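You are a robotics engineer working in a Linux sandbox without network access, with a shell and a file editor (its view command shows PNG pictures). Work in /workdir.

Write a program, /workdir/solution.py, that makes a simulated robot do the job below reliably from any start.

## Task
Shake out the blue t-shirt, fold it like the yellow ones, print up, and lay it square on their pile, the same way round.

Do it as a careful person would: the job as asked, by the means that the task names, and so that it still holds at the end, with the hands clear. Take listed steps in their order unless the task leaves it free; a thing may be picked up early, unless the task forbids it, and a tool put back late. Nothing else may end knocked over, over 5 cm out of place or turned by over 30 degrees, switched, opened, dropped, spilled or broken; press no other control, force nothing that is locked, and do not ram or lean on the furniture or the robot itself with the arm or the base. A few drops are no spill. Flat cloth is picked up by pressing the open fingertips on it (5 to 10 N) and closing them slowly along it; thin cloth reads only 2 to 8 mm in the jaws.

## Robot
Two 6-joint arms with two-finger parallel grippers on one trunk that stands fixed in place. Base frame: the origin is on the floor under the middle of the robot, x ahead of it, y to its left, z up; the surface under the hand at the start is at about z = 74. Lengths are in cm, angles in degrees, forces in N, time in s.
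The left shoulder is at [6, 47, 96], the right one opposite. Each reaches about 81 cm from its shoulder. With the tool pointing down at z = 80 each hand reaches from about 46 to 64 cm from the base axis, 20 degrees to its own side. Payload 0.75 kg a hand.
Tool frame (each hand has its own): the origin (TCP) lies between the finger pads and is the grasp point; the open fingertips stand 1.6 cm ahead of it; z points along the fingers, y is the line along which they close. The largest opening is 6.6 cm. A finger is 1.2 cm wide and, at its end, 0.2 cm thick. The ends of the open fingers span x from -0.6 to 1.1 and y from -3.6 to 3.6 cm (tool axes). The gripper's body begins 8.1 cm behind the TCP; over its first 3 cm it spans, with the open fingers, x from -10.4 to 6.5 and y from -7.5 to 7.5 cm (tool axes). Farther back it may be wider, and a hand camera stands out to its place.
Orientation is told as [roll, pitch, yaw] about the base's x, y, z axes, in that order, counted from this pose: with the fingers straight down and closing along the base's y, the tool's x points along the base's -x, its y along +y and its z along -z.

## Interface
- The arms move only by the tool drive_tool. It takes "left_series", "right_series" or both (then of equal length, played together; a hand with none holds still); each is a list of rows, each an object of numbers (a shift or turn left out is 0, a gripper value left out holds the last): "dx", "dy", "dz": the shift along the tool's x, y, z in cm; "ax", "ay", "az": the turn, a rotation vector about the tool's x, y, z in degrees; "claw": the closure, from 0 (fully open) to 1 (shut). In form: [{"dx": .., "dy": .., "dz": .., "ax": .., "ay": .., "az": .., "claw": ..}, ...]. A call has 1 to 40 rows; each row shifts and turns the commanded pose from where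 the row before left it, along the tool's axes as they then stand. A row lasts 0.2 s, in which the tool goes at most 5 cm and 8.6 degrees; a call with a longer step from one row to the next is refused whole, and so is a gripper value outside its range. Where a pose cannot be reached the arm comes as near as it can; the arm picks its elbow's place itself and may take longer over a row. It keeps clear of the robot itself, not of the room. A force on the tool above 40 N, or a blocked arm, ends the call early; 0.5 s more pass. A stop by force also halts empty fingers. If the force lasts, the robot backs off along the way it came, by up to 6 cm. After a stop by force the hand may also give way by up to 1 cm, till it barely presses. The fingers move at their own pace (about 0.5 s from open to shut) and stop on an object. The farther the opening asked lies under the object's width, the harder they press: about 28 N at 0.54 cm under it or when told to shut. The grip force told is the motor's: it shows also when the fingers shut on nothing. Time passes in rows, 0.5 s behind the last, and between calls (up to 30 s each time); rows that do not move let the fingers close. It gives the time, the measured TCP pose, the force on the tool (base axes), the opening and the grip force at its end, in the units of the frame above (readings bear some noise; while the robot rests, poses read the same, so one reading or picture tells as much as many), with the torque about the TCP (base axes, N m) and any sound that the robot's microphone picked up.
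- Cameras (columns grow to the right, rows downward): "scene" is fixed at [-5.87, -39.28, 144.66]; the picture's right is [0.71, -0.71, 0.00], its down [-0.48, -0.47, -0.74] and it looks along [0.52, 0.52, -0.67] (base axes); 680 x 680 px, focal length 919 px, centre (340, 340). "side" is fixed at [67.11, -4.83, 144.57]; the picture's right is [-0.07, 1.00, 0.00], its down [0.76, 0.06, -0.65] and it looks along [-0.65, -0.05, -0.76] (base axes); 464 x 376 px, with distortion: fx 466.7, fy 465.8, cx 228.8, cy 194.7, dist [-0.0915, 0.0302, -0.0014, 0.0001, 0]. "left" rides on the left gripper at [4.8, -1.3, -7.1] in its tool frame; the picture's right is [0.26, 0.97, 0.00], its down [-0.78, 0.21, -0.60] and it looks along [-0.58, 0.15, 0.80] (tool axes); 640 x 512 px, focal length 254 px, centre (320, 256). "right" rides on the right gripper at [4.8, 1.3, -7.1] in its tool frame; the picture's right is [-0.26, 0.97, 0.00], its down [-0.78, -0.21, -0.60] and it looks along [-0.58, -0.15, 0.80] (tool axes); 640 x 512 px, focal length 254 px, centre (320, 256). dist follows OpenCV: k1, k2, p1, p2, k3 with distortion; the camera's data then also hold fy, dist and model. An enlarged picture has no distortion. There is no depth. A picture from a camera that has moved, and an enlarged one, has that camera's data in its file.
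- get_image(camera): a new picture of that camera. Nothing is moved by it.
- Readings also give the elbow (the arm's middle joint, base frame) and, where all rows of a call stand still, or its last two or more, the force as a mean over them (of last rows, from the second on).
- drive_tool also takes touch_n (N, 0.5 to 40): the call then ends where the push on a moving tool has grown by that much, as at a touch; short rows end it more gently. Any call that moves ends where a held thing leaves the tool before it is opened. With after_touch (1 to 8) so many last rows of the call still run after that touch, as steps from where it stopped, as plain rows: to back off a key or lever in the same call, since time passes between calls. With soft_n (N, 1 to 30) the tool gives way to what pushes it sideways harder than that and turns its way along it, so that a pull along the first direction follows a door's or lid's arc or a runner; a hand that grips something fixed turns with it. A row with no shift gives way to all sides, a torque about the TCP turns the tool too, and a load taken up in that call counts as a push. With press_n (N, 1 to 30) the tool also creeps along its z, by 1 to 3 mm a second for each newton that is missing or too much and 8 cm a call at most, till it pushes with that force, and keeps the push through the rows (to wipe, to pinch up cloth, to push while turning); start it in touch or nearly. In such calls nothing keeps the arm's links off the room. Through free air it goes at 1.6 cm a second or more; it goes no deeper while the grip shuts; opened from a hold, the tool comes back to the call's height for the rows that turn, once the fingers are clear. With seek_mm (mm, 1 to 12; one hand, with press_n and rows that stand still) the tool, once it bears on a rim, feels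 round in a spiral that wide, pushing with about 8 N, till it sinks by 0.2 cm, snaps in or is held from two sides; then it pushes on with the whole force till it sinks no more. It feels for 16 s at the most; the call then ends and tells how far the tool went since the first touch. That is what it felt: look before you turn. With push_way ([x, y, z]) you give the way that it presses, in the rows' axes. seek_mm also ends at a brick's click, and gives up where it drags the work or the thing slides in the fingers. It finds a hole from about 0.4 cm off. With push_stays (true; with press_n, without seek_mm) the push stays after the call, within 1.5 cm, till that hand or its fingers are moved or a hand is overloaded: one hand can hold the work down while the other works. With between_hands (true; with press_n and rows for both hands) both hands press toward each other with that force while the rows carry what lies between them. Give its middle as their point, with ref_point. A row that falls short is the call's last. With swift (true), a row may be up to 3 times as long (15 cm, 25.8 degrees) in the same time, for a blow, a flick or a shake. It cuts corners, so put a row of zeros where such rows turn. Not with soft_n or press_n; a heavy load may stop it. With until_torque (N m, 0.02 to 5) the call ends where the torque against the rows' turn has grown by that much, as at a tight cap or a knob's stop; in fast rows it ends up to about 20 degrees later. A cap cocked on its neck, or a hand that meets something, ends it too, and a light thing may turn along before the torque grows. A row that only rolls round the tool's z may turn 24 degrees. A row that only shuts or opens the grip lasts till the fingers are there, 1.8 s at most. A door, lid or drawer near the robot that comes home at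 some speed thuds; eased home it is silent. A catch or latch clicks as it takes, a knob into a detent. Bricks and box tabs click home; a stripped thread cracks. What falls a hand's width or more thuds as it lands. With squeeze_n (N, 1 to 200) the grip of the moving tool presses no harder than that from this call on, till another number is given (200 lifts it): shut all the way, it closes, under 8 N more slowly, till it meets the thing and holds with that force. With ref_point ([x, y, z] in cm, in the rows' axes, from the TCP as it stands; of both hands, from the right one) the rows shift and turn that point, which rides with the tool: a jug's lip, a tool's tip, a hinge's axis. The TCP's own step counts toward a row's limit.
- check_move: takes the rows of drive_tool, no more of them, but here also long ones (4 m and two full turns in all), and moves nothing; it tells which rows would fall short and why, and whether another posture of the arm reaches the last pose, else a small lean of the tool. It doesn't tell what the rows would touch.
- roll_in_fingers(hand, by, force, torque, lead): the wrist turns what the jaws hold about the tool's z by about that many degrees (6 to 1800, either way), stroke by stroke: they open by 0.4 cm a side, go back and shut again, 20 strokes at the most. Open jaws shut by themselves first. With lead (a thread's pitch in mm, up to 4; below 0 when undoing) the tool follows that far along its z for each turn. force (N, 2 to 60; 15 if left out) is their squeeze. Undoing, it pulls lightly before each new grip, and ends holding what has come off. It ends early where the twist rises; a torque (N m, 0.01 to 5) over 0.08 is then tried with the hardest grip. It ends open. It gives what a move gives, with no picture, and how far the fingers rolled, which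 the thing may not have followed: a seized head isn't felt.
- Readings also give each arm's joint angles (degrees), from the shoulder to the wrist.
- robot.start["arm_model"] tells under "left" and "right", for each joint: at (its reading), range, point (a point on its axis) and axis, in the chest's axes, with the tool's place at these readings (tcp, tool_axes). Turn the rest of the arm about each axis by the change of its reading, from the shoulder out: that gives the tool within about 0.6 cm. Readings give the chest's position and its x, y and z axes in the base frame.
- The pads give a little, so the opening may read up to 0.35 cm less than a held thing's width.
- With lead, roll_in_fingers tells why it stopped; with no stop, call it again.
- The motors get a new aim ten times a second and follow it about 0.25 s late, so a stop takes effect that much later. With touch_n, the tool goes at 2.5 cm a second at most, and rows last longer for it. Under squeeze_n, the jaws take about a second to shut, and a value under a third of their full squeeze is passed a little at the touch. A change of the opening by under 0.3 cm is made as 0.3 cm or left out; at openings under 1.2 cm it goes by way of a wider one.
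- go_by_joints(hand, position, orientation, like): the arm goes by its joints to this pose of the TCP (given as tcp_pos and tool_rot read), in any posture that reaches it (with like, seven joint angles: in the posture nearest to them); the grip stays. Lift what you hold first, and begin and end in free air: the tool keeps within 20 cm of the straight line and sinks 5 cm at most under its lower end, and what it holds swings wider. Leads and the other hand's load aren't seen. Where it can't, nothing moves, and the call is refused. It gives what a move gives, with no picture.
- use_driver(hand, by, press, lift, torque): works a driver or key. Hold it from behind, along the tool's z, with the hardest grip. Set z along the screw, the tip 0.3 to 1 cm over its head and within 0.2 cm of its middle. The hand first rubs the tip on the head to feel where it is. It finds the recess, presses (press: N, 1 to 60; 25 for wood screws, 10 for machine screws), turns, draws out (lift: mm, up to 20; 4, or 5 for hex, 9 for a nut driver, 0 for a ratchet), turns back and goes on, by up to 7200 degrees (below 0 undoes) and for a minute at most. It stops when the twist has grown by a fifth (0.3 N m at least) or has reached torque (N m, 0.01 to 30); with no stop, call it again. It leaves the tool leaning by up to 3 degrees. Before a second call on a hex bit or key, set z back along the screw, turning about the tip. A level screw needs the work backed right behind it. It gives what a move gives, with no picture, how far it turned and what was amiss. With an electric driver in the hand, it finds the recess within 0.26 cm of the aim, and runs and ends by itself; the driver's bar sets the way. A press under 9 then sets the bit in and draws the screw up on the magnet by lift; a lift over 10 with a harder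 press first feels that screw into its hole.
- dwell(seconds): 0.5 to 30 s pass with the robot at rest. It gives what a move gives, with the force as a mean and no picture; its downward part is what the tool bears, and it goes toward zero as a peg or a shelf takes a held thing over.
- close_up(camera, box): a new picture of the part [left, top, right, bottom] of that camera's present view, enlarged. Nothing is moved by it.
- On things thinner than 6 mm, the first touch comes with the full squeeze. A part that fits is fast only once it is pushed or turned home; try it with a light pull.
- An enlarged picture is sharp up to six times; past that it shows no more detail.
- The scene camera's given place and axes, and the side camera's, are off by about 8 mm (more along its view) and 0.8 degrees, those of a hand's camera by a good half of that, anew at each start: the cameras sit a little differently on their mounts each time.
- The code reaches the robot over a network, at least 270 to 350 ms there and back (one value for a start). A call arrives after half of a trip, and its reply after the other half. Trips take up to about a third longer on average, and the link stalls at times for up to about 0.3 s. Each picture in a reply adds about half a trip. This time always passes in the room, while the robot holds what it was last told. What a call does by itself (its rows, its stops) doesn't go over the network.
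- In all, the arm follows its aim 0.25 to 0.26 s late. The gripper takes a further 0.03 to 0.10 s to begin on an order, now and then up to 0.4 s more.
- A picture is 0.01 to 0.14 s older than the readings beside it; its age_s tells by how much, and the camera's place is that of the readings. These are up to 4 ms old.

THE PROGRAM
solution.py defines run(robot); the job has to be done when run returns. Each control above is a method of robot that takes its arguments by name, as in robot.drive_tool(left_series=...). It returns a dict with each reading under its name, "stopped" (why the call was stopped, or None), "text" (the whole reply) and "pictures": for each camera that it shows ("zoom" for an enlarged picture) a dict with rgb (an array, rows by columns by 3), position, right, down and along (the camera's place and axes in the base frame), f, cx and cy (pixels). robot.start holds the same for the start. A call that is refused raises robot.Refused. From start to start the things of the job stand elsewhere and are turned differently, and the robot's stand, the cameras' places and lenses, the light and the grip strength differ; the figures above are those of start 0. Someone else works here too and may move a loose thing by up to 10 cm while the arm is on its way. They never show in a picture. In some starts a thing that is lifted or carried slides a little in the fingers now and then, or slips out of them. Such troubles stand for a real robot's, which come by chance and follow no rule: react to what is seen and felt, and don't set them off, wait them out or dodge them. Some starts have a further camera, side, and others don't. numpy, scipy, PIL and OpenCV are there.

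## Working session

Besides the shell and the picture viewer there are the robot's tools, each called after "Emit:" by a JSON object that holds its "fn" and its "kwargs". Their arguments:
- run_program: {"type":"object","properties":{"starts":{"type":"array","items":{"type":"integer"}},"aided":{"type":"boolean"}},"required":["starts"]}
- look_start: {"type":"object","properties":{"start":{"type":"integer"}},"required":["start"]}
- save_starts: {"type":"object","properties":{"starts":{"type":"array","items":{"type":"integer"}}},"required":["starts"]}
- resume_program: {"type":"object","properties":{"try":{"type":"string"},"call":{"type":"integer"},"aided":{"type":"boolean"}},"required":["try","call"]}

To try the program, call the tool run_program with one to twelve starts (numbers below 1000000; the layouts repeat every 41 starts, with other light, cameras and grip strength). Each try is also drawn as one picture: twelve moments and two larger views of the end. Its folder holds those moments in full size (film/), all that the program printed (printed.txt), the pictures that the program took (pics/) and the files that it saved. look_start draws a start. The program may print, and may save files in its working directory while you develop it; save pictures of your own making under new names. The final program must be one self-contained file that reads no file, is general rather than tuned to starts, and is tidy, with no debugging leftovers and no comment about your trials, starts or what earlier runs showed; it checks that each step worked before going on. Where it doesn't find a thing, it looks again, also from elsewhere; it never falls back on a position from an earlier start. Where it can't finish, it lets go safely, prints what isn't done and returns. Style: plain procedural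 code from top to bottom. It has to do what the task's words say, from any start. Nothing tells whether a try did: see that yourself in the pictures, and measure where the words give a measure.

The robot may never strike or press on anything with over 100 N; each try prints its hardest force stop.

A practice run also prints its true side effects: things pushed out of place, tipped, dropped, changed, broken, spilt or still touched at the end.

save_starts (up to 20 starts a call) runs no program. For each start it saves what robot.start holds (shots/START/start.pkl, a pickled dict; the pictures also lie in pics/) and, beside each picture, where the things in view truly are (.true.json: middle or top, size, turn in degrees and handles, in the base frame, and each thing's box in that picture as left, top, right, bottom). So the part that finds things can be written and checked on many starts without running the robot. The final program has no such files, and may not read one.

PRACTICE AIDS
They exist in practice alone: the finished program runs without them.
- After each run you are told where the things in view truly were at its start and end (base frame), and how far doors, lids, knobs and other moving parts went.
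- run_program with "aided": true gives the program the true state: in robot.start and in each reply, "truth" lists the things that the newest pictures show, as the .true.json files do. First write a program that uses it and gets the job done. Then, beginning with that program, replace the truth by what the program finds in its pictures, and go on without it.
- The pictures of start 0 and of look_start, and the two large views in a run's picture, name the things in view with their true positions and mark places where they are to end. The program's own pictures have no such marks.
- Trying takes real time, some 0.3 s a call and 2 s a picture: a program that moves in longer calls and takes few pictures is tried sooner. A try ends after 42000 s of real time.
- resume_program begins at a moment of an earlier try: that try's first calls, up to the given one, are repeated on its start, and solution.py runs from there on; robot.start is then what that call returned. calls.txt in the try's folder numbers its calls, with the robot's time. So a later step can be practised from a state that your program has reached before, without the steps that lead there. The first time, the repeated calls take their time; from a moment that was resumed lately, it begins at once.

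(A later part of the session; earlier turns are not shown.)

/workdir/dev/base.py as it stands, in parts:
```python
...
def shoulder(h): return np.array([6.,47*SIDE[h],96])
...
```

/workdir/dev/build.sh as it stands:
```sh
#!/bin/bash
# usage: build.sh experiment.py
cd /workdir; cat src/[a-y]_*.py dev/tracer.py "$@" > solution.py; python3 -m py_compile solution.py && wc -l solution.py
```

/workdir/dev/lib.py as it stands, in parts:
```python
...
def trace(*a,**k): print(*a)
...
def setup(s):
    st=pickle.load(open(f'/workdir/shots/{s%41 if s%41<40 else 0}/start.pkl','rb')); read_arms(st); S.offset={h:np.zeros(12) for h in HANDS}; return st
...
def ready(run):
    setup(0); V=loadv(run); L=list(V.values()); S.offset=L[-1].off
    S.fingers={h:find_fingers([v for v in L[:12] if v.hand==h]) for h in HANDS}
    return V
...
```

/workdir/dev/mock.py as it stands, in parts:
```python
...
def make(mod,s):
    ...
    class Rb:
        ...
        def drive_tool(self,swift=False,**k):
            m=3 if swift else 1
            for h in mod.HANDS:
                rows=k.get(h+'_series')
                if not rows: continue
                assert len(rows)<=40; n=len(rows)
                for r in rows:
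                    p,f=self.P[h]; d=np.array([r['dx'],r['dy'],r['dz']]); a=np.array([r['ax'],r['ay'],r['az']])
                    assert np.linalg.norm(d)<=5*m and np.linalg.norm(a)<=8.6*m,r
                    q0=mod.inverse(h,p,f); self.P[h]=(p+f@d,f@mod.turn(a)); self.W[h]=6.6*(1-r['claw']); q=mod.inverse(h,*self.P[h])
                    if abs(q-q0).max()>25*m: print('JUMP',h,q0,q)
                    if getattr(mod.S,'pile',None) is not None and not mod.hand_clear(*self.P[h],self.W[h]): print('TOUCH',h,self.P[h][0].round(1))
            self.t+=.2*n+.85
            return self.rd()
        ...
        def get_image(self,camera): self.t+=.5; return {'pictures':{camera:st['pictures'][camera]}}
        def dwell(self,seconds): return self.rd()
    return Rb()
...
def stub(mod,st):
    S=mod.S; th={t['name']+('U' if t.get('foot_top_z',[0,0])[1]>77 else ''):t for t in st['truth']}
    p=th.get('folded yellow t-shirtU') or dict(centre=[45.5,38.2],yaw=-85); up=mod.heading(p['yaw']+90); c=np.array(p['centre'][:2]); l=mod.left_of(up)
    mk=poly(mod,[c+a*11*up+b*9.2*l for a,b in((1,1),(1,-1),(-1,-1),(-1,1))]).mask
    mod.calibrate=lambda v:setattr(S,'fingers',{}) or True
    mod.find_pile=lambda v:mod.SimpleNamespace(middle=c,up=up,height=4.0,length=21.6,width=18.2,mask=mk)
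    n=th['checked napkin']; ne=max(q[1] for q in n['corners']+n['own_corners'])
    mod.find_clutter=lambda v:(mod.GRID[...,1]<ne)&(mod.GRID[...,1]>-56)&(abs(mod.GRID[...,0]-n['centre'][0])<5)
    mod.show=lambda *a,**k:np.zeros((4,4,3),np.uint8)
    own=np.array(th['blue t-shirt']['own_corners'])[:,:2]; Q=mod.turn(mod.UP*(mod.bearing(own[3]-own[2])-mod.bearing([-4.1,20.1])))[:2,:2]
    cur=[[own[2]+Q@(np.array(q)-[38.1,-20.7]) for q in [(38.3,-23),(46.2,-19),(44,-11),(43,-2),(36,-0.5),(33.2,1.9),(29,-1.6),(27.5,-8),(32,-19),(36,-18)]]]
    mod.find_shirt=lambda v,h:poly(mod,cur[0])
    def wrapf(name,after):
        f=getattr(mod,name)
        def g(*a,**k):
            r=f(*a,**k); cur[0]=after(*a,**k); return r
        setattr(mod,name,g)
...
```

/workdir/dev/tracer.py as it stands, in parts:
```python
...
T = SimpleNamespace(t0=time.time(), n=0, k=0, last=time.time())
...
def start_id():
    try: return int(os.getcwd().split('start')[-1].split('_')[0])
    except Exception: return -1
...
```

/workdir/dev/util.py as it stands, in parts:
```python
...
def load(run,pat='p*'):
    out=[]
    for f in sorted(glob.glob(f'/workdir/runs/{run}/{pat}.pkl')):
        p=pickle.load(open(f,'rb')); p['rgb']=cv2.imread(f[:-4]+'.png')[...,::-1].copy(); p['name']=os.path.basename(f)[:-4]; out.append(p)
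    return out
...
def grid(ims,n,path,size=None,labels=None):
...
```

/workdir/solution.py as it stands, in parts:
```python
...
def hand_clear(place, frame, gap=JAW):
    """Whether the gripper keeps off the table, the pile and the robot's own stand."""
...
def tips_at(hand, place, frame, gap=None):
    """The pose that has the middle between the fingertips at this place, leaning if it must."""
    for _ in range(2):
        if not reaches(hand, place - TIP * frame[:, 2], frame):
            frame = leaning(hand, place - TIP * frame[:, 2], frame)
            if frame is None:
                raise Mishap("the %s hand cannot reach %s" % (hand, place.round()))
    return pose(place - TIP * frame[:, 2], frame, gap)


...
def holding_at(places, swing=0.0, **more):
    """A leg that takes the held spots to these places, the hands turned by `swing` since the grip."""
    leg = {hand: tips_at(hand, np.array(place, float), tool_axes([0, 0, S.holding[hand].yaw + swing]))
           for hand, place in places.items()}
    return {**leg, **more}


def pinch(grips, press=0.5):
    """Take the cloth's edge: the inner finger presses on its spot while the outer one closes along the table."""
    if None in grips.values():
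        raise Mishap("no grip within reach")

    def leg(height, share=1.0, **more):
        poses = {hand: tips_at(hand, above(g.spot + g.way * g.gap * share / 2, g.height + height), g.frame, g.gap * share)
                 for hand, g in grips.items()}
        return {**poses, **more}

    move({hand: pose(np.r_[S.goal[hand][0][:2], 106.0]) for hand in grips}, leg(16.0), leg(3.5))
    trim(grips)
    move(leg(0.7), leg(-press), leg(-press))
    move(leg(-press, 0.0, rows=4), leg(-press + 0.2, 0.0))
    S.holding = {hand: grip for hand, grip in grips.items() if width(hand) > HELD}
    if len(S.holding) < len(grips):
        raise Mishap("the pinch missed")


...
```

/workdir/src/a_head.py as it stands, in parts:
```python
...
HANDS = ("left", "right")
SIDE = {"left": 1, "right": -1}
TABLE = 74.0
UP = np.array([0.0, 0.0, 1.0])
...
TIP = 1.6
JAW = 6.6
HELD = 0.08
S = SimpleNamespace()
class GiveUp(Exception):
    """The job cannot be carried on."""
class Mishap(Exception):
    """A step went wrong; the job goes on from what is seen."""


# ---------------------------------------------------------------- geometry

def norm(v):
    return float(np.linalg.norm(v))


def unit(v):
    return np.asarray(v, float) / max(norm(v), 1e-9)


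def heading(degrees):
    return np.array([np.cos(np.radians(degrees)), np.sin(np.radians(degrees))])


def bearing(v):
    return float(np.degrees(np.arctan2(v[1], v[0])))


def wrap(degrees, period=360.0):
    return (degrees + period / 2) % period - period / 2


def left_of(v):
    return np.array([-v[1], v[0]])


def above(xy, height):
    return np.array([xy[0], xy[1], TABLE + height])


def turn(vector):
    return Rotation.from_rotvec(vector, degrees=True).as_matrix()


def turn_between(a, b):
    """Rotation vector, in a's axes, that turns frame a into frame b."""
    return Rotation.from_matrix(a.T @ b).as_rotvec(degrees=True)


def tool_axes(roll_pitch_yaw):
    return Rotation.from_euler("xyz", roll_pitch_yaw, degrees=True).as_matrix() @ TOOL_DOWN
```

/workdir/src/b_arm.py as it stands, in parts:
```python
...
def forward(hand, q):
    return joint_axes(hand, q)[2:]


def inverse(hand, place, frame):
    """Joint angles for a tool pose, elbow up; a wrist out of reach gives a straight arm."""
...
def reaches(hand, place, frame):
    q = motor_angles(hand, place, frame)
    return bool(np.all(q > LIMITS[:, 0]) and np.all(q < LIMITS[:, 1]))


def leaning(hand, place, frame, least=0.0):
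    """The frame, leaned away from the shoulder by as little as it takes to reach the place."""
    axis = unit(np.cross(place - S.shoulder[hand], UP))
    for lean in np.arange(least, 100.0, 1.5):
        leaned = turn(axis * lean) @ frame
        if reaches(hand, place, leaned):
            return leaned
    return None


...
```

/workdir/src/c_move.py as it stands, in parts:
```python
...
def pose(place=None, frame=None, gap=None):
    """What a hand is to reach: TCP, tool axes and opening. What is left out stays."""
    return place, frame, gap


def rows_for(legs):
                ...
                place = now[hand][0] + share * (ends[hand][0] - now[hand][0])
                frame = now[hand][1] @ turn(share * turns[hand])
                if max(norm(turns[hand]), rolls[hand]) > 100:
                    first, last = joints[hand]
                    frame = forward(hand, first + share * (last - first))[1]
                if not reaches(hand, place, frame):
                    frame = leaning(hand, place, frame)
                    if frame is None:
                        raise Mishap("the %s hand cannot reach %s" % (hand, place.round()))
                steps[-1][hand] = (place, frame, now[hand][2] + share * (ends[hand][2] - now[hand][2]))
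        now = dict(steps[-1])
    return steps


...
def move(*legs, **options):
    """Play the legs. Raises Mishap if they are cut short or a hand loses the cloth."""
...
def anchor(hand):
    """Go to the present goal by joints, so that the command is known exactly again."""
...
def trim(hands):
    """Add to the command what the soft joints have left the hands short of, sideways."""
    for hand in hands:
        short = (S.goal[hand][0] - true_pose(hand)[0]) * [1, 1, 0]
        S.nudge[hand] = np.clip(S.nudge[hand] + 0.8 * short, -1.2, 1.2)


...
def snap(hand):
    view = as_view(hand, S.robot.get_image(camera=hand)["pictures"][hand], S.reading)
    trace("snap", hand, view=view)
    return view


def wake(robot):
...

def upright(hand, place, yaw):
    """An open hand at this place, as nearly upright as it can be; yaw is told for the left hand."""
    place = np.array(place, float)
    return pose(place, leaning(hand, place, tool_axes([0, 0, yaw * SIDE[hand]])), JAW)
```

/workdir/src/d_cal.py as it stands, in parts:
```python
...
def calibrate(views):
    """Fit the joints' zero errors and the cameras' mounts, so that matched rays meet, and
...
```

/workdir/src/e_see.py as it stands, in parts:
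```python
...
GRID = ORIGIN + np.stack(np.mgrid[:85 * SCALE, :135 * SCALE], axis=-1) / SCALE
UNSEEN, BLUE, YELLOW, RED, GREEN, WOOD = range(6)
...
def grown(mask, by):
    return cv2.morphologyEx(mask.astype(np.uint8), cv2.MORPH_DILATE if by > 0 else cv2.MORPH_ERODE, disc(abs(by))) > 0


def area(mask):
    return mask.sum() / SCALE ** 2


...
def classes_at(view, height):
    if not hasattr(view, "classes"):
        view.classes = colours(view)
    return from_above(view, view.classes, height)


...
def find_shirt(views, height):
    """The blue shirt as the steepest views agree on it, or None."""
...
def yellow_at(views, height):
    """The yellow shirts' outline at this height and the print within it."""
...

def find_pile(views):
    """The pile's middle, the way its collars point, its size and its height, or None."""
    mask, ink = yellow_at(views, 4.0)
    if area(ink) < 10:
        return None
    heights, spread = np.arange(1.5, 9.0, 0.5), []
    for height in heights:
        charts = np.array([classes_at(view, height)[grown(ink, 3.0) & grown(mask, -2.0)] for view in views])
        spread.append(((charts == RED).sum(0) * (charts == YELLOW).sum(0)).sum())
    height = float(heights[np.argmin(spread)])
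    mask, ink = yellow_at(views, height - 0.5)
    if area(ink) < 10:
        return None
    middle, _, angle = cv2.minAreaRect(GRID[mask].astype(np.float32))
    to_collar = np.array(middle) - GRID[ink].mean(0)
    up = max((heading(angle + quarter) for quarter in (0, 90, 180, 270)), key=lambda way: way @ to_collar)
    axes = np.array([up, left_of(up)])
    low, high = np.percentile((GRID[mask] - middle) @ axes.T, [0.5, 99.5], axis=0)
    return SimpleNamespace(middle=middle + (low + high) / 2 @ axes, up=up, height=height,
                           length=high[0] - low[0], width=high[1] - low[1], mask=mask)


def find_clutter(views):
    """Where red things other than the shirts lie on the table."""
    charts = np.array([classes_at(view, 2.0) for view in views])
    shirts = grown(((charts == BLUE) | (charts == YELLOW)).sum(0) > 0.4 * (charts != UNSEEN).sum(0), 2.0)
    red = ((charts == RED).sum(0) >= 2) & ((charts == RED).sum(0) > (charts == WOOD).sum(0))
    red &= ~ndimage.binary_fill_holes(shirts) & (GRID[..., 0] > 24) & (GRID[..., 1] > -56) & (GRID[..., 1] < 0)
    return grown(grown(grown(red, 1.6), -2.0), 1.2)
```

View /workdir/v/a.jpg

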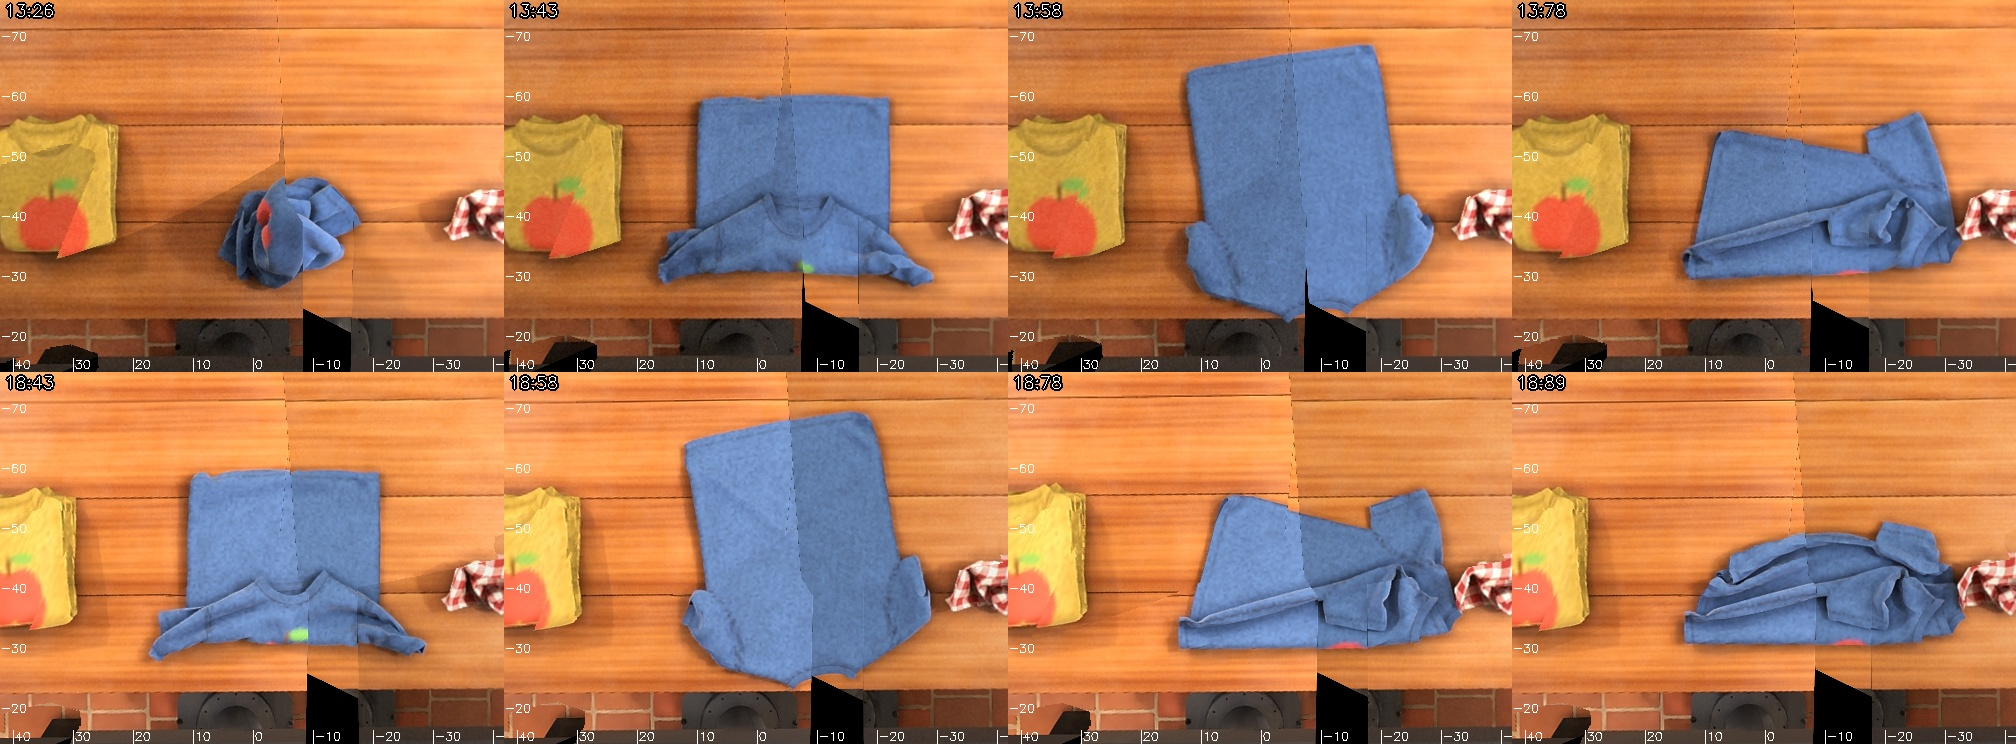

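```bash
cd /workdir/dev; cat > t12.py <<'E'
from lib import *
R=[]
for s in range(40):
    th={}
    for f in glob.glob(f'/workdir/shots/{s}/pics/*true.json'):
        for t in json.load(open(f))['things']: th[t['name']+('U' if t.get('foot_top_z',[0,0])[1]>77 and 'yellow' in t['name'] else '')]=t
    if s==0: print({k:v for k,v in th['folded yellow t-shirtU'].items()}); print(th['blue t-shirt']); print(th.keys())
    p=th.get('folded yellow t-shirtU'); n=th.get('checked napkin'); b=th['blue t-shirt']
    if not p: print(s,'nopile'); continue
    up=heading(p['yaw']+90); c=np.array(p['centre'][:2]); l=left_of(up)
    cs=np.array([c+a*11.4*up+bb*9.4*l for a in(1,-1) for bb in (1,-1)])
    d=lambda q:norm(q-[6,-47])
    ne=max(q[1] for q in n['corners']+n['own_corners'])
    R.append((c[1],f"{s:2d} c {c} th {wrap(p['yaw']+90):4.0f} edge {cs[:,1].min():4.1f} nap {ne:4.0f} dfar {d(c+13*up-8*l):3.0f} dnear {d(c-10*up-8*l):3.0f} heap {np.round(b['centre'][:2])}"))
for r in sorted(R): print(r[1])
E
python3 t12.py
```

```text
{'name': 'folded yellow t-shirt', 'centre': [45.3, 36.2, 77.1], 'size': [18.9, 22.9, 2.1], 'yaw': -76.0, 'tilt': 0, 'foot_top_z': [76.1, 78.2], 'box': [381, 219, 511, 315]}
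{'name': 'blue t-shirt', 'centre': [36.7, -9.7, 77.2], 'corners': [[33.3, 2.0, 74.3], [28.9, -1.6, 74.4], [37.3, -22.4, 74.8], [44.6, -17.1, 74.2]], 'top_z': 85.1, 'own_corners': [[29.1, -7.5, 74.1], [36.2, -9.2, 74.1], [38.1, -20.7, 74.1], [34.0, -0.6, 74.1]], 'lies_open': 0.21, 'neck': [43.9, -14.6, 74.5], 'box': [76, 78, 266, 199]}
dict_keys(['blue t-shirt', 'checked napkin', 'folded yellow t-shirtU', 'folded yellow t-shirt'])
18 nopile
26 c [40.9 17. ] th    3 edge  7.0 nap  -42 dfar  74 dnear  61 heap [ 36. -16.]
25 c [45.8 18.7] th    6 edge  8.2 nap  -42 dfar  80 dnear  64 heap [ 40. -10.]
15 c [45.5 21.5] th   -6 edge 11.0 nap  -42 dfar  79 dnear  68 heap [ 38. -15.]
 2 c [40.9 21.7] th   10 edge 10.5 nap  -37 dfar  80 dnear  65 heap [ 33. -12.]
 3 c [45.2 22.2] th   21 edge  9.3 nap  -42 dfar  86 dnear  67 heap [ 38. -18.]
16 c [40.9 22.2] th   16 edge 10.0 nap  -37 dfar  82 dnear  65 heap [ 35. -14.]
12 c [46.  22.5] th  -10 edge 11.3 nap  -37 dfar  79 dnear  70 heap [ 37. -14.]
36 c [45.8 24.7] th   35 edge 10.5 nap  -32 dfar  91 dnear  70 heap [37. -8.]
 6 c [45.4 25.1] th    1 edge 15.5 nap  -42 dfar  83 dnear  70 heap [ 37. -14.]
 1 c [46.2 25.4] th   -9 edge 14.3 nap  -42 dfar  81 dnear  72 heap [ 41. -16.]
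39 c [45.3 25.7] th   14 edge 13.8 nap  -42 dfar  87 dnear  70 heap [ 37. -10.]
10 c [40.7 26.5] th  -10 edge 15.3 nap  -37 dfar  78 dnear  71 heap [ 32. -12.]
35 c [40.4 27. ] th   -4 edge 16.8 nap  -37 dfar  80 dnear  71 heap [36. -9.]
38 c [45.4 28.5] th    3 edge 18.5 nap  -32 dfar  86 dnear  73 heap [38. -1.]
27 c [40.4 28.8] th    2 edge 19.0 nap  -37 dfar  83 dnear  72 heap [ 36. -12.]
 4 c [41.5 29.5] th  -25 edge 16.2 nap  -32 dfar  77 dnear  77 heap [32. -4.]
17 c [45.7 29.7] th   15 edge 17.7 nap  -32 dfar  90 dnear  74 heap [38. -1.]
11 c [45.4 30.3] th    6 edge 19.8 nap  -32 dfar  88 dnear  75 heap [ 39. -11.]
21 c [40.8 30.6] th   11 edge 19.2 nap  -32 dfar  87 dnear  73 heap [32.  0.]
31 c [45.7 30.6] th   15 edge 18.6 nap  -32 dfar  91 dnear  75 heap [ 39. -11.]
32 c [40.2 30.8] th   10 edge 19.6 nap  -37 dfar  87 dnear  73 heap [33. -9.]
19 c [45.9 31.1] th   12 edge 19.5 nap  -32 dfar  91 dnear  75 heap [ 37. -10.]
30 c [40.9 31.6] th   -6 edge 21.1 nap  -37 dfar  84 dnear  76 heap [32. -7.]
 8 c [41.1 32. ] th    2 edge 22.2 nap  -37 dfar  86 dnear  75 heap [ 33. -12.]
13 c [45.6 32. ] th    4 edge 21.8 nap  -32 dfar  89 dnear  77 heap [38. -6.]
 5 c [46.1 32.7] th   -9 edge 21.6 nap  -37 dfar  87 dnear  79 heap [39. -5.]
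24 c [41.1 32.7] th   -3 edge 22.7 nap  -37 dfar  86 dnear  76 heap [ 31. -12.]
22 c [45.4 32.9] th   -2 edge 23.1 nap  -32 dfar  88 dnear  78 heap [41. -5.]
28 c [41.  33.1] th  -14 edge 21.2 nap  -32 dfar  83 dnear  78 heap [ 32. -12.]
 9 c [46.  33.5] th  -14 edge 21.6 nap  -32 dfar  86 dnear  80 heap [40. -7.]
14 c [45.9 33.5] th   24 edge 20.3 nap  -32 dfar  96 dnear  77 heap [39. -1.]
37 c [41.  34.1] th   -3 edge 24.1 nap  -32 dfar  87 dnear  78 heap [34.  0.]
20 c [46.  35.1] th   20 edge 22.4 nap  -32 dfar  96 dnear  79 heap [40. -3.]
33 c [46.6 35.3] th  -26 edge 21.9 nap  -32 dfar  85 dnear  84 heap [40. -8.]
 7 c [46.2 35.4] th   -9 edge 24.3 nap  -32 dfar  89 dnear  81 heap [38.  2.]
 0 c [45.3 36.2] th   14 edge 24.3 nap  -32 dfar  95 dnear  80 heap [ 37. -10.]
34 c [45.4 36.3] th   26 edge 22.9 nap  -32 dfar  98 dnear  79 heap [42. -2.]
29 c [45.7 37.4] th    9 edge 26.3 nap  -32 dfar  95 dnear  81 heap [37. -9.]
23 c [45.4 38. ] th    1 edge 28.4 nap  -32 dfar  93 dnear  82 heap [ 39. -10.]
```

```bash
cd /workdir; sed -i 's/LIMITS = .*/LIMITS = np.array([[-165, 165], [-98, 67], [24, 170], [-165, 165], [10, 119], [-166, 166]])/' src/b_arm.py; cd dev; cat > t13.py <<'E'
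from lib import *
V=list(ready('006_start13').values()); S.offset={h:np.zeros(12) for h in HANDS}
st=setup(0); print(st['arm_model']['left']['range'], st['arm_model']['right']['range'])
vv={v.hand:v for v in V}
P=np.stack(np.mgrid[19:73:1.,-40:26:1.],-1)
def obl(h,p,f):
    v=vv[h]; C=p+f@v.mount; R=f@v.mount_axes
    d=np.dstack([P,np.full(P.shape[:2],74.)])-C; r=d@R; px=v.f*r[...,:2]/np.maximum(r[...,2:],1e-3)+v.centre
    ok=(px[...,0]>25)&(px[...,0]<615)&(px[...,1]>25)&(px[...,1]<487); px=np.where(ok[...,None],px,0).astype(int)
    ok&=~S.fingers[h][px[...,1],px[...,0]]
    return np.where(ok,np.degrees(np.arctan2(np.hypot(d[...,0],d[...,1]),-d[...,2])),90),C
ims=[]
for yaw,least,L in [(75,0,[{"left": (32, 10, 119), "right": (33, -30, 120)}, {"left": (53, 18, 116), "right": (52, -26, 119)}]),
   (90,20,[{"left": (33, 10, 116), "right": (33, -20, 116)}, {"left": (56, 13, 113), "right": (56, -17, 113)}]),
   (75,20,[{"left": (32, 10, 116), "right": (32, -20, 116)}, {"left": (54, 13, 113), "right": (54, -17, 113)}]),
   (60,20,[{"left": (31, 10, 116), "right": (31, -20, 116)}, {"left": (54, 12, 112), "right": (54, -17, 112)}]),
   ]:
    ms=[]
    for l in L:
        for h in HANDS:
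            p=np.array(l[h],float); f=leaning(h,p,tool_axes([0,0,yaw*SIDE[h]]),least); m,C=obl(h,p,f); ms.append(m); print(h,C,np.degrees(np.arccos(-f[2,2])).round(),inverse(h,p,f).round())
    m=np.min(ms,0); print(yaw,(m>80).sum(),m[m<80].max(),m[m<80].mean())
    ims.append(cv2.resize(cv2.applyColorMap((m*2.8).astype(np.uint8),cv2.COLORMAP_JET)[::-1,::-1,::-1].copy(),None,fx=5,fy=5,interpolation=0))
grid(ims,4,'/workdir/v/a.jpg')
E
python3 t13.py
```

```text
[[-175.0, 175.0], [-104.0, 70.0], [0.0, 0.0], [2.0, 178.0], [-175.0, 175.0], [-105.0, 126.0], [-175.0, 175.0]] [[-175.0, 175.0], [-104.0, 70.0], [0.0, 0.0], [2.0, 178.0], [-175.0, 175.0], [-105.0, 126.0], [-175.0, 175.0]]
left [ 31.38   5.92 126.67] 9.0 [ 55.  25.  27.  -0. 118. 130.]
right [ 32.96 -25.08 127.16] 0.0 [ 32.  -1.  64.   0. 118. 107.]
left [ 50.22  14.71 123.57] 26.0 [ 32.  33.  25.   0.  97. 107.]
right [ 49.5  -22.2  126.41] 21.0 [ 25.  28.  25.   0. 106. 100.]
75 242 38.78802611155461 13.828639168915682
left [ 32.75   7.34 124.29] 20.0 [ 54.   9.  61.  -0.  90. 144.]
right [ 32.32 -17.15 124.18] 20.0 [ 45.  -7.  81.   0.  86. 135.]
left [ 53.58  10.72 121.05] 34.0 [ 34.  35.  30.  -0.  82. 124.]
right [ 54.06 -14.14 120.98] 28.0 [ 31.  36.  25.   0.  91. 121.]
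90 92 38.74805265225085 14.809259792384676
left [ 30.51   7.16 124.1 ] 20.0 [ 55.   8.  63.  -0.  89. 130.]
right [ 30.11 -16.99 123.94] 20.0 [ 46.  -8.  82.   0.  86. 121.]
left [ 50.94  10.17 120.65] 29.0 [ 35.  36.  27.  -0.  88. 110.]
right [ 51.25 -13.77 120.59] 24.0 [ 32.  33.  30.   0.  92. 107.]
75 52 41.73826120308904 15.595395460766845
left [ 28.27   7.31 123.82] 20.0 [ 56.   7.  65.  -0.  89. 116.]
right [ 27.92 -17.17 123.62] 20.0 [ 47.  -9.  83.   0.  86. 107.]
left [ 49.77   9.29 119.12] 29.0 [36. 36. 28. -0. 87. 96.]
right [ 50.22 -13.8  119.14] 23.0 [32. 34. 31. -0. 92. 92.]
60 34 39.01155024374191 15.947235095521943
```

View /workdir/v/a.jpg

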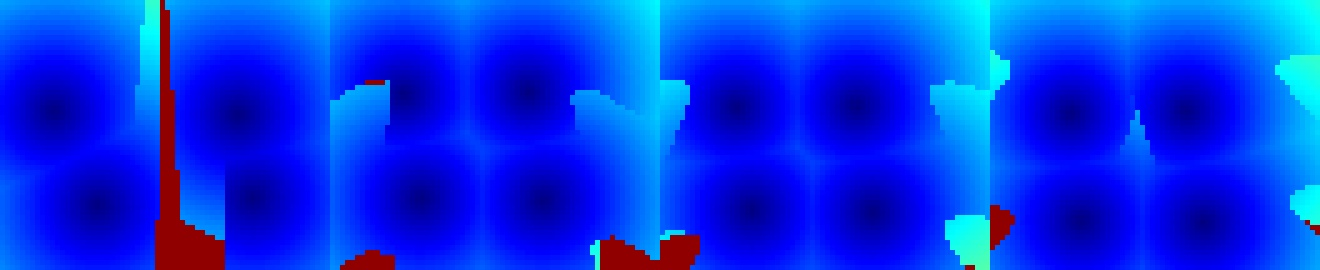

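```bash
cd /workdir; mkdir -p old; cp -r src old/src_006; rm src/g_job.py
python3 - <<'E'
import re
def sub(f,a,b):
    s=open(f).read(); assert a in s,(f,a); open(f,'w').write(s.replace(a,b))
sub('src/b_arm.py','[24, 170]','[28, 170]')
sub('src/a_head.py','''def above(xy, height):''','''def turned(v, degrees):
    return np.asarray(v) * heading(degrees)[0] + left_of(v) * heading(degrees)[1]


def above(xy, height):''')
sub('src/a_head.py','''def turn_between(a, b):''','''def tilted(frame, way, degrees):
    """A tool frame whose fingers are swung from pointing down toward this level way."""
    return turn(degrees * unit(np.cross([way[0], way[1], 0], UP))) @ frame


def turn_between(a, b):''')
sub('src/b_arm.py','''    axis = unit(np.cross(place - S.shoulder[hand], UP))
    for lean in np.arange(least, 100.0, 1.5):
        leaned = turn(axis * lean) @ frame
''','''    for lean in np.arange(least, 100.0, 1.5):
        leaned = tilted(frame, place - S.shoulder[hand], lean)
''')
sub('src/c_move.py','''def upright(hand, place, yaw):''','''def upright(hand, place, yaw, lean=0.0):''')
sub('src/c_move.py','''tool_axes([0, 0, yaw * SIDE[hand]])), JAW)''','''tool_axes([0, 0, yaw * SIDE[hand]]), lean), JAW)''')
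s=open('src/e_see.py').read()
a=s.index('def find_pile(views):'); b=s.index('def find_clutter')
s=s[:a]+'''def box_of(mask, about):
    """The rectangle round a mask: its middle, its size and that of its axes which is nearest to `about`."""
    points = GRID[mask]
    angle = cv2.minAreaRect(points.astype(np.float32))[2]
    up = turned(unit(about), wrap(angle - bearing(about), 90))
    axes = np.array([up, left_of(up)])
    low, high = np.percentile(points @ axes.T, [0.4, 99.6], axis=0)
    return SimpleNamespace(middle=(low + high) / 2 @ axes, up=up, length=high[0] - low[0] + 0.3,
                           width=high[1] - low[1] + 0.3)


def pile_height(views):
    """The height at which the views agree best on the yellow shirts' print, or None."""
    mask, ink = yellow_at(views, 4.0)
    if area(ink) < 10:
        return None
    heights, spread = np.arange(1.5, 9.0, 0.5), []
    for height in heights:
        charts = np.array([classes_at(view, height)[grown(ink, 3.0) & grown(mask, -2.0)] for view in views])
        spread.append(((charts == RED).sum(0) * (charts == YELLOW).sum(0)).sum())
    return float(heights[np.argmin(spread)])


def find_pile(views, height):
    """The pile's middle, the way its collars point and its size, or None."""
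    mask, ink = yellow_at(views, height - 0.8)
    if area(ink) < 10:
        return None
    pile = box_of(mask, GRID[mask].mean(0) - GRID[ink].mean(0))
    pile.height = height
    return pile


'''+s[b:]
open('src/e_see.py','w').write(s)
E
cat > src/f_grip.py <<'E'
# ---------------------------------------------------------------- gripping

BODY = np.array([[x, y * side, z] for side in (-1, 1) for x, y, z in
                 [(3.5, 7.5, -8.1), (-3.5, 7.5, -8.1), (6.5, 3.0, -6.0), (-10.4, 3.0, -8.1), (0.0, 6.5, -4.0),
                  (0.0, 3.5, -4.0), (-7.0, 3.0, -8.1)]])
STAND_FRONT, STAND_TOP = 18.0, 84.0


def outside(box, points):
    """How far points lie outside a rectangle."""
    offsets = np.abs((np.asarray(points) - box.middle) @ np.array([box.up, left_of(box.up)]).T)
    return (offsets - [box.length / 2, box.width / 2]).max(-1)


def corners_of(box):
    return np.array([box.middle + (a * box.length * box.up + b * box.width * left_of(box.up)) / 2
                     for a in (-1, 1) for b in (-1, 1)])


def body_clear(place, frame):
    """Whether the gripper's body keeps off the table, the pile and the robot's own stand."""
    points = place + BODY @ frame.T
    floor = TABLE + np.where(outside(S.pile, points[:, :2]) < 1.5, S.pile.height + 0.8, 1.5)
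    return bool(np.all(points[:, 2] > np.where(points[:, 0] < STAND_FRONT + 1.0, STAND_TOP + 1.5, floor)))


def fingers_clear(place, frame, gap):
    points = place + np.array([[x, side * (gap / 2 + out), z] for side in (-1, 1) for x in (-0.6, 1.1)
                               for out, z in ((0.3, TIP), (1.2, -1.5))]) @ frame.T
    return bool(np.all((outside(S.pile, points[:, :2]) > 0.8) | (points[:, 2] > TABLE + S.pile.height + 0.5)))


def on_own_side(place, frame, own, other):
    """Whether the gripper's body keeps to its side of the middle between two hands' places."""
    points = (place + BODY @ frame.T)[:, :2]
    return bool(np.all((points - (own + other) / 2) @ unit(own - other) > 2.5))


def plan_grip(hand, edge, out, other, swing=0.0, to=(), slack=30, gap=3.5, inset=(1.7, 0.9)):
    """A grip on the cloth's edge that closes about along `out` with both fingertips level, leans as
    little as it takes and leaves room for the `other` hand's place; or None. The hand is to turn
    by `swing` on its way `to` further places."""
    def strain(yaw):
        outward = [bearing(np.subtract(place, S.shoulder[hand][:2])) for place in (edge, *to)]
        roll = wrap(yaw - outward[0])
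        return max([abs(roll)] + [abs(roll + swing + outward[0] - later) for later in outward[1:]])

    choices = [(abs(lean) + 0.6 * abs(off) + 0.05 * strain(bearing(out) + off + flip), lean, off, flip)
               for off in range(-slack, slack + 1, 10) for flip in (-90, 90) for lean in range(-42, 43, 3)
               if strain(bearing(out) + off + flip) < 158]
    for cost, lean, off, flip in sorted(choices):
        way, yaw = turned(out, off), bearing(out) + off + flip
        frame = tool_axes([0, lean, yaw])
        spot = edge - inset[0] * out - inset[1] * way
        places = [above(spot + way * share * gap, rise) - TIP * frame[:, 2]
                  for share, rise in ((0.5, 0.0), (0.0, 0.0), (0.5, 6.0))]
        if all(body_clear(place, frame) and fingers_clear(place, frame, gap) and on_own_side(place, frame, edge, other)
               and reaches(hand, place, frame) for place in places):
            return SimpleNamespace(spot=spot, way=way, yaw=yaw, frame=frame, gap=gap, cost=cost)
    return None


def tips_at(hand, place, frame, gap=None):
    """The pose that has the middle between the fingertips at this place, leaning if it must."""
    for lean in np.arange(0, 100.0, 1.5):
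        leaned = tilted(frame, place - S.shoulder[hand], lean)
        if reaches(hand, place - TIP * leaned[:, 2], leaned):
            return pose(place - TIP * leaned[:, 2], leaned, gap)
    raise Mishap("the %s hand cannot reach %s" % (hand, place.round()))


def holding_at(places, swing=0.0, trail=(0.0, 0.0), **more):
    """A leg that takes the held spots to these places, the hands turned by `swing` since the grip.
    Hands that are near each other lean apart; their fingers trail by the vector `trail`, in degrees."""
    leg = {}
    for hand, other in (HANDS, HANDS[::-1]):
        place, between = np.array(places[hand], float), np.subtract(places[other], places[hand])
        tilt = unit(between[:2]) * np.clip(2.5 * (26 - norm(between)), 0, 25) + trail
        leg[hand] = tips_at(hand, place, tilted(tool_axes([0, 0, S.holding[hand].yaw + swing]), tilt, norm(tilt)))
    return {**leg, **more}


def pinch(grips, press=0.5):
    """Take the cloth's edge: the inner finger presses on its spot while the outer one closes along the table."""
    if None in grips.values():
        raise Mishap("no grip within reach")

    def leg(height, share=1.0, apart=0.0, **more):
        away = apart * unit(grips["left"].spot - grips["right"].spot)
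        poses = {hand: tips_at(hand, above(g.spot + g.way * g.gap * share / 2 + SIDE[hand] * away, height), g.frame,
                               g.gap * share) for hand, g in grips.items()}
        return {**poses, **more}

    apart = max(0.0, 30 - norm(grips["left"].spot - grips["right"].spot)) / 2
    trace("pinch", [(g.spot.round(1), round(g.yaw), round(g.cost)) for g in grips.values()])
    move(leg(18.0, apart=apart), leg(8.0), leg(3.5))
    trim(grips)
    move(leg(0.7), leg(-press), leg(-press))
    move(leg(-press, 0.0, rows=4), leg(-press + 0.2, 0.0))
    S.holding = {hand: grip for hand, grip in grips.items() if width(hand) > HELD}
    if len(S.holding) < len(grips):
        raise Missed("the pinch missed")


def let_go(way=(0.0, 0.0), gap=3.0):
    """Open the hands that are shut, draw them off the cloth along this way and lift them clear."""
    hands, S.holding = [hand for hand in HANDS if S.goal[hand][2] < JAW], {}
    if not hands:
        return
    way, places = np.r_[way, 0], {hand: S.goal[hand][0] for hand in HANDS}
    apart = unit((places["left"] - places["right"]) * [1, 1, 0])
    move({hand: pose(places[hand] + 0.4 * UP + 0.4 * way, None, gap) for hand in hands} | {"rows": 2},
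         {hand: pose(places[hand] + 1.5 * UP + 1.2 * way) for hand in hands} | {"rows": 2},
         {hand: pose(places[hand] + 5 * UP + 2.0 * way + 0.5 * SIDE[hand] * apart) for hand in hands},
         {hand: pose(np.r_[(places[hand] + 6 * SIDE[hand] * apart)[:2], max(places[hand][2] + 5, 97.0)], None, JAW)
          for hand in hands})
    S.nudge = {hand: np.zeros(3) for hand in HANDS}


E
python3 - <<'E'
s=open('/workdir/src/a_head.py').read()
s=s.replace('''    """A step went wrong; the job goes on from what is seen."""
''','''    """A step went wrong; the job goes on from what is seen."""


class Missed(Mishap):
    """A pinch took no cloth, and the shirt lies as it did."""
''')
open('/workdir/src/a_head.py','w').write(s)
E
cat > src/g_look.py <<'E'
# ---------------------------------------------------------------- looking

SURVEY = [(33, 25, 117, -20), (40, 35, 118, -90), (45, 22, 110, -150), (50, 22, 108, -70), (50, 18, 95, 0),
          (36, 19, 106, 25)]
LOOKS = [{"left": (33, 10, 116), "right": (33, -20, 116)}, {"left": (56, 12, 112), "right": (56, -17, 112)}]
ASIDE = {"left": (36, 24, 108), "right": (36, -24, 108)}


def survey():
    """Calibrate on views from all sides, and find the pile and whatever else is in the way."""
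    for hand in HANDS:
        anchor(hand)
    views = []
    for x, y, z, yaw in SURVEY:
        move({hand: upright(hand, (x, y * SIDE[hand], z), yaw) for hand in HANDS})
        views += [snap(hand) for hand in HANDS]
    overhead = look_down()
    if not calibrate(views + overhead):
        raise GiveUp("the cameras do not agree")
    S.goal = {hand: (*forward(hand, inverse(hand, *S.aim[hand]) + S.offset[hand][:6]), JAW) for hand in HANDS}
    height = pile_height(views + overhead)
    S.pile = height and find_pile(views + overhead, height)
    if not S.pile:
        raise GiveUp("no pile of yellow shirts is to be seen")
    clutter = find_clutter(views + overhead)
    S.right_bound = GRID[clutter][:, 1].max() if clutter.any() else -50.0
    trace("pile", S.pile.middle, bearing(S.pile.up), S.pile.height, S.pile.length, S.pile.width, S.right_bound)
    return overhead


def left_bound():
    return corners_of(S.pile)[:, 1].min()


def look_down():
    views = []
    for places in sorted(LOOKS, key=lambda places: norm(places["left"] - S.goal["left"][0])):
        move({hand: upright(hand, places[hand], 60, 20) for hand in HANDS})
        views += [snap(hand) for hand in HANDS]
    return views


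def look_at(place, height):
    """Two views by the left hand from straight over this place, turned a quarter from each other."""
    views, outward = [], bearing(place - S.shoulder["left"][:2])
    for yaw in (outward + 135, outward + 45):
        frame = tool_axes([0, -14, yaw])
        camera = above(place, height + 36)
        move({"left": tips_at("left", camera - frame @ [4.8, -1.3, -7.1 - TIP], frame, JAW),
              "right": upright("right", ASIDE["right"], 60)})
        views.append(snap("left"))
    return views


def see_shirt(views=None, height=0.3):
    views = views or look_down()
    shirt = find_shirt(views, height)
    if shirt is None:
        raise Mishap("the blue shirt is not to be seen")
    trace("seen", area(shirt.mask), area(shirt.ink), shirt=shirt, views=views)
    return shirt


def see_pile(near):
    views = look_at(near, S.pile.height)
    pile = find_pile(views, S.pile.height)
    if pile is None:
        raise GiveUp("the pile of yellow shirts is not to be seen")
    trace("pile", pile.middle, bearing(pile.up), pile.length, pile.width, [(t['centre'], t['yaw'] + 90) for t in S.reading.get('truth') or [] if 'yellow' in t['name']])
    S.pile = pile


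E
cat > src/j_pile.py <<'E'
# ---------------------------------------------------------------- onto the pile

def push_pile(middle, up):
    """Push the pile toward this place and heading, with the left hand's open fingertips low on its side."""
    pile, shift = S.pile, middle - S.pile.middle
    angle = np.clip(wrap(bearing(up) - bearing(pile.up)), -V.rate * norm(shift), V.rate * norm(shift))
    wanted = wrap(bearing(shift) - angle / 2 - bearing(pile.up))
    skew = np.clip(wrap(wanted, 90), -V.skew, V.skew)
    inward = turned(pile.up, wanted - wrap(wanted, 90))
    shift = turned(inward, skew + angle / 2) * norm(shift) * heading(wrap(wanted, 90) - skew)[0]
    depth, side = (pile.length, pile.width) if abs(inward @ pile.up) > 0.5 else (pile.width, pile.length)
    aside = -depth / 2 * np.tan(np.radians(skew)) - V.rho ** 2 * np.radians(angle) / norm(shift)
    contact = np.clip(aside, 4.6 - side / 2, side / 2 - 4.6) * left_of(inward) - (depth / 2 + 0.8) * inward

    def path(frame):
        stops = [(0.0, 4.0, 16.0), (0.0, 3.0, 4.0), (0.0, 3.0, 0.8), (0.0, 1.0, 0.8)]
        stops += [(share, 0.0, 0.8) for share in (0.0, 0.25, 0.5, 0.75, 1.0)] + [(1.0, 3.0, 1.5), (1.0, 4.0, 22.0)]
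        for share, back, height in stops:
            place = pile.middle + share * turned(shift, (share - 1) * angle / 2) + turned(contact - back * inward, share * angle)
            now = turn(UP * share * angle) @ frame
            yield above(place, height) - TIP * now[:, 2], now

    frames = [tilted(tool_axes([0, 0, bearing(inward) + flip]), inward, lean) for lean in (15, 25, 8, 0, -8) for flip in (0, 180)]
    fitting = [frame for frame in frames if all(reaches("left", *stop) for stop in list(path(frame))[1:-1])
               and all(body_clear(*stop) for stop in list(path(frame))[1:5])]
    trace("push", shift, angle, skew, aside, bearing(inward), len(fitting))
    if not fitting:
        raise Mishap("the pile's side is out of reach")
    legs = [{"left": pose(*stop, JAW)} for stop in path(fitting[0])]
    move(*legs[:2])
    trim(["left"])
    move(*[leg | {"step": 1.8} for leg in legs[2:-1]], legs[-1])
    return pile.middle + shift


E
cat > dev/e5.py <<'E'
V=SimpleNamespace(rate=3.0,skew=35,rho=11.0)
STARTS=[0,34,36,25,33,3,20,13,14,27,1,39]
def probe(name,left,right,centre,axis=90):
    """hands approach each other; which span first falls short"""
    def poses(span):
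        return {h:(lambda f:(above(np.array(centre[:2])+SIDE[h]*span/2*heading(axis),centre[2])-TIP*f[:,2],f))(tilted(tool_axes([0,0,c[0]]),-SIDE[h]*heading(axis),c[1])) for h,c in zip(HANDS,(left,right))}
    aim=dict(S.aim); series={h:[] for h in HANDS}; spans=[44]+list(range(34,3,-1))
    for span in spans:
        P=poses(span)
        for h in HANDS:
            p,f=aim[h]; v=[*(f.T@(P[h][0]-p)),*turn_between(f,P[h][1]),1.0]; series[h].append(dict(zip(("dx","dy","dz","ax","ay","az","claw"),map(float,v)))); aim[h]=P[h]
    try: r=S.robot.check_move(left_series=series['left'],right_series=series['right'])['text']
    except Exception as e: r='EXC '+str(e)
    gaps=[]
    for span in spans:
        P=poses(span); gaps.append(round(min((P['left'][0]+BODY@P['left'][1].T)[:,:2]@heading(axis))-max((P['right'][0]+BODY@P['right'][1].T)[:,:2]@heading(axis)),1))
    with open('probe.txt','a') as f: f.write(f'{name} {left} {right} gap at span 20: {gaps[15]}\n   {r[:700]}\n')
def run(robot):
    wake(robot); k=STARTS.index(start_id())
    V.rho=[11.0,8.0,14.0][k%3]
    survey()
    try:
        if k==0:
            move({h:upright(h,(40,24*SIDE[h],100),0) for h in HANDS})
            for yaw in (0,-35,-90,90,45):
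                for splay in (0,12,25):
                    probe('p',(yaw,splay),(-yaw,splay),(36,0,12))
        see_pile(S.pile.middle); home=S.pile
        see_pile(push_pile(np.array([37.5,22.0]),heading(-5)))
        see_pile(push_pile(home.middle,home.up))
        print('off',(S.pile.middle-home.middle).round(1),round(wrap(bearing(S.pile.up)-bearing(home.up))))
    except Mishap as e: print('stop',e)
E
bash dev/build.sh dev/e5.py
python3 - <<'E'
s=open('/workdir/dev/mock.py').read()
s=s.replace("not mod.hand_clear(*self.P[h],self.W[h])","not mod.body_clear(*self.P[h])")
s=s.replace("""    mod.find_pile=lambda v:mod.SimpleNamespace(middle=c,up=up,height=4.0,length=21.6,width=18.2,mask=mk)
""","""    PP=[c,up]; mod.pile_height=lambda v:4.0
    mod.find_pile=lambda v,h:mod.SimpleNamespace(middle=PP[0],up=PP[1],height=4.0,length=22.6,width=18.6)
    pp=mod.push_pile
    def push(m,u):
        r=pp(m,u); d=mod.norm(r-PP[0]); PP[:]=r,mod.turned(PP[1],np.clip(mod.wrap(mod.bearing(u)-mod.bearing(PP[1])),-3*d,3*d)); return r
    mod.push_pile=push
""")
s=s.replace("""        f=getattr(mod,name)
""","""        f=getattr(mod,name,None)
        if f is None: return
""")
s=s.replace("        def dwell(","        def check_move(self,**k): return {'text':''}\n        def dwell(")
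open('/workdir/dev/mock.py','w').write(s)
E
cd dev; python3 mock.py 0 34 36 25 33 3 20 13 14 27 1 39; grep -h push /tmp/mock_start{0,34,36,25,33,3}/trace.txt
```

```text
916 solution.py
off [0. 0.] 0
0 ok 74.3
off [0. 0.] 0
34 ok 70.9
stop the pile's side is out of reach
36 ok 61.2
stop the pile's side is out of reach
25 ok 33.5
off [0. 0.] 0
33 ok 72.1
stop the pile's side is out of reach
3 ok 61.8
off [0. 0.] 0
20 ok 70.9
off [0. 0.] 0
13 ok 68.7
stop the pile's side is out of reach
14 ok 62.9
off [0. 0.] 0
27 ok 69.1
stop the pile's side is out of reach
1 ok 48.9
stop the pile's side is out of reach
39 ok 62.4
push [ -7.8 -14.2] -19.00 -33.28 8.58 -76.00 10
push [ 7.8 14.2] 19.00 -33.28 3.63 85.00 10
push [ -6.75 -14.82] -31.00 -35.00 8.64 -64.00 10
push [ 6.75 14.82] 31.00 -35.00 4.39 85.00 10
push [-8.3 -2.7] -26.18 -3.89 11.03 -145.00 4
push [8.3 2.7] 26.18 -3.89 -9.49 8.82 0
push [-8.3  3.3] -11.00 -22.18 7.21 -174.00 0
push [ -9.1 -13.3] 21.00 -18.88 1.72 -116.00 10
push [ 9.1 13.3] -21.00 -18.88 4.64 85.00 10
push [-7.7 -0.2] -23.11 -7.96 11.84 -159.00 2
push [7.7 0.2] 23.11 -7.96 -8.68 -2.11 0
```

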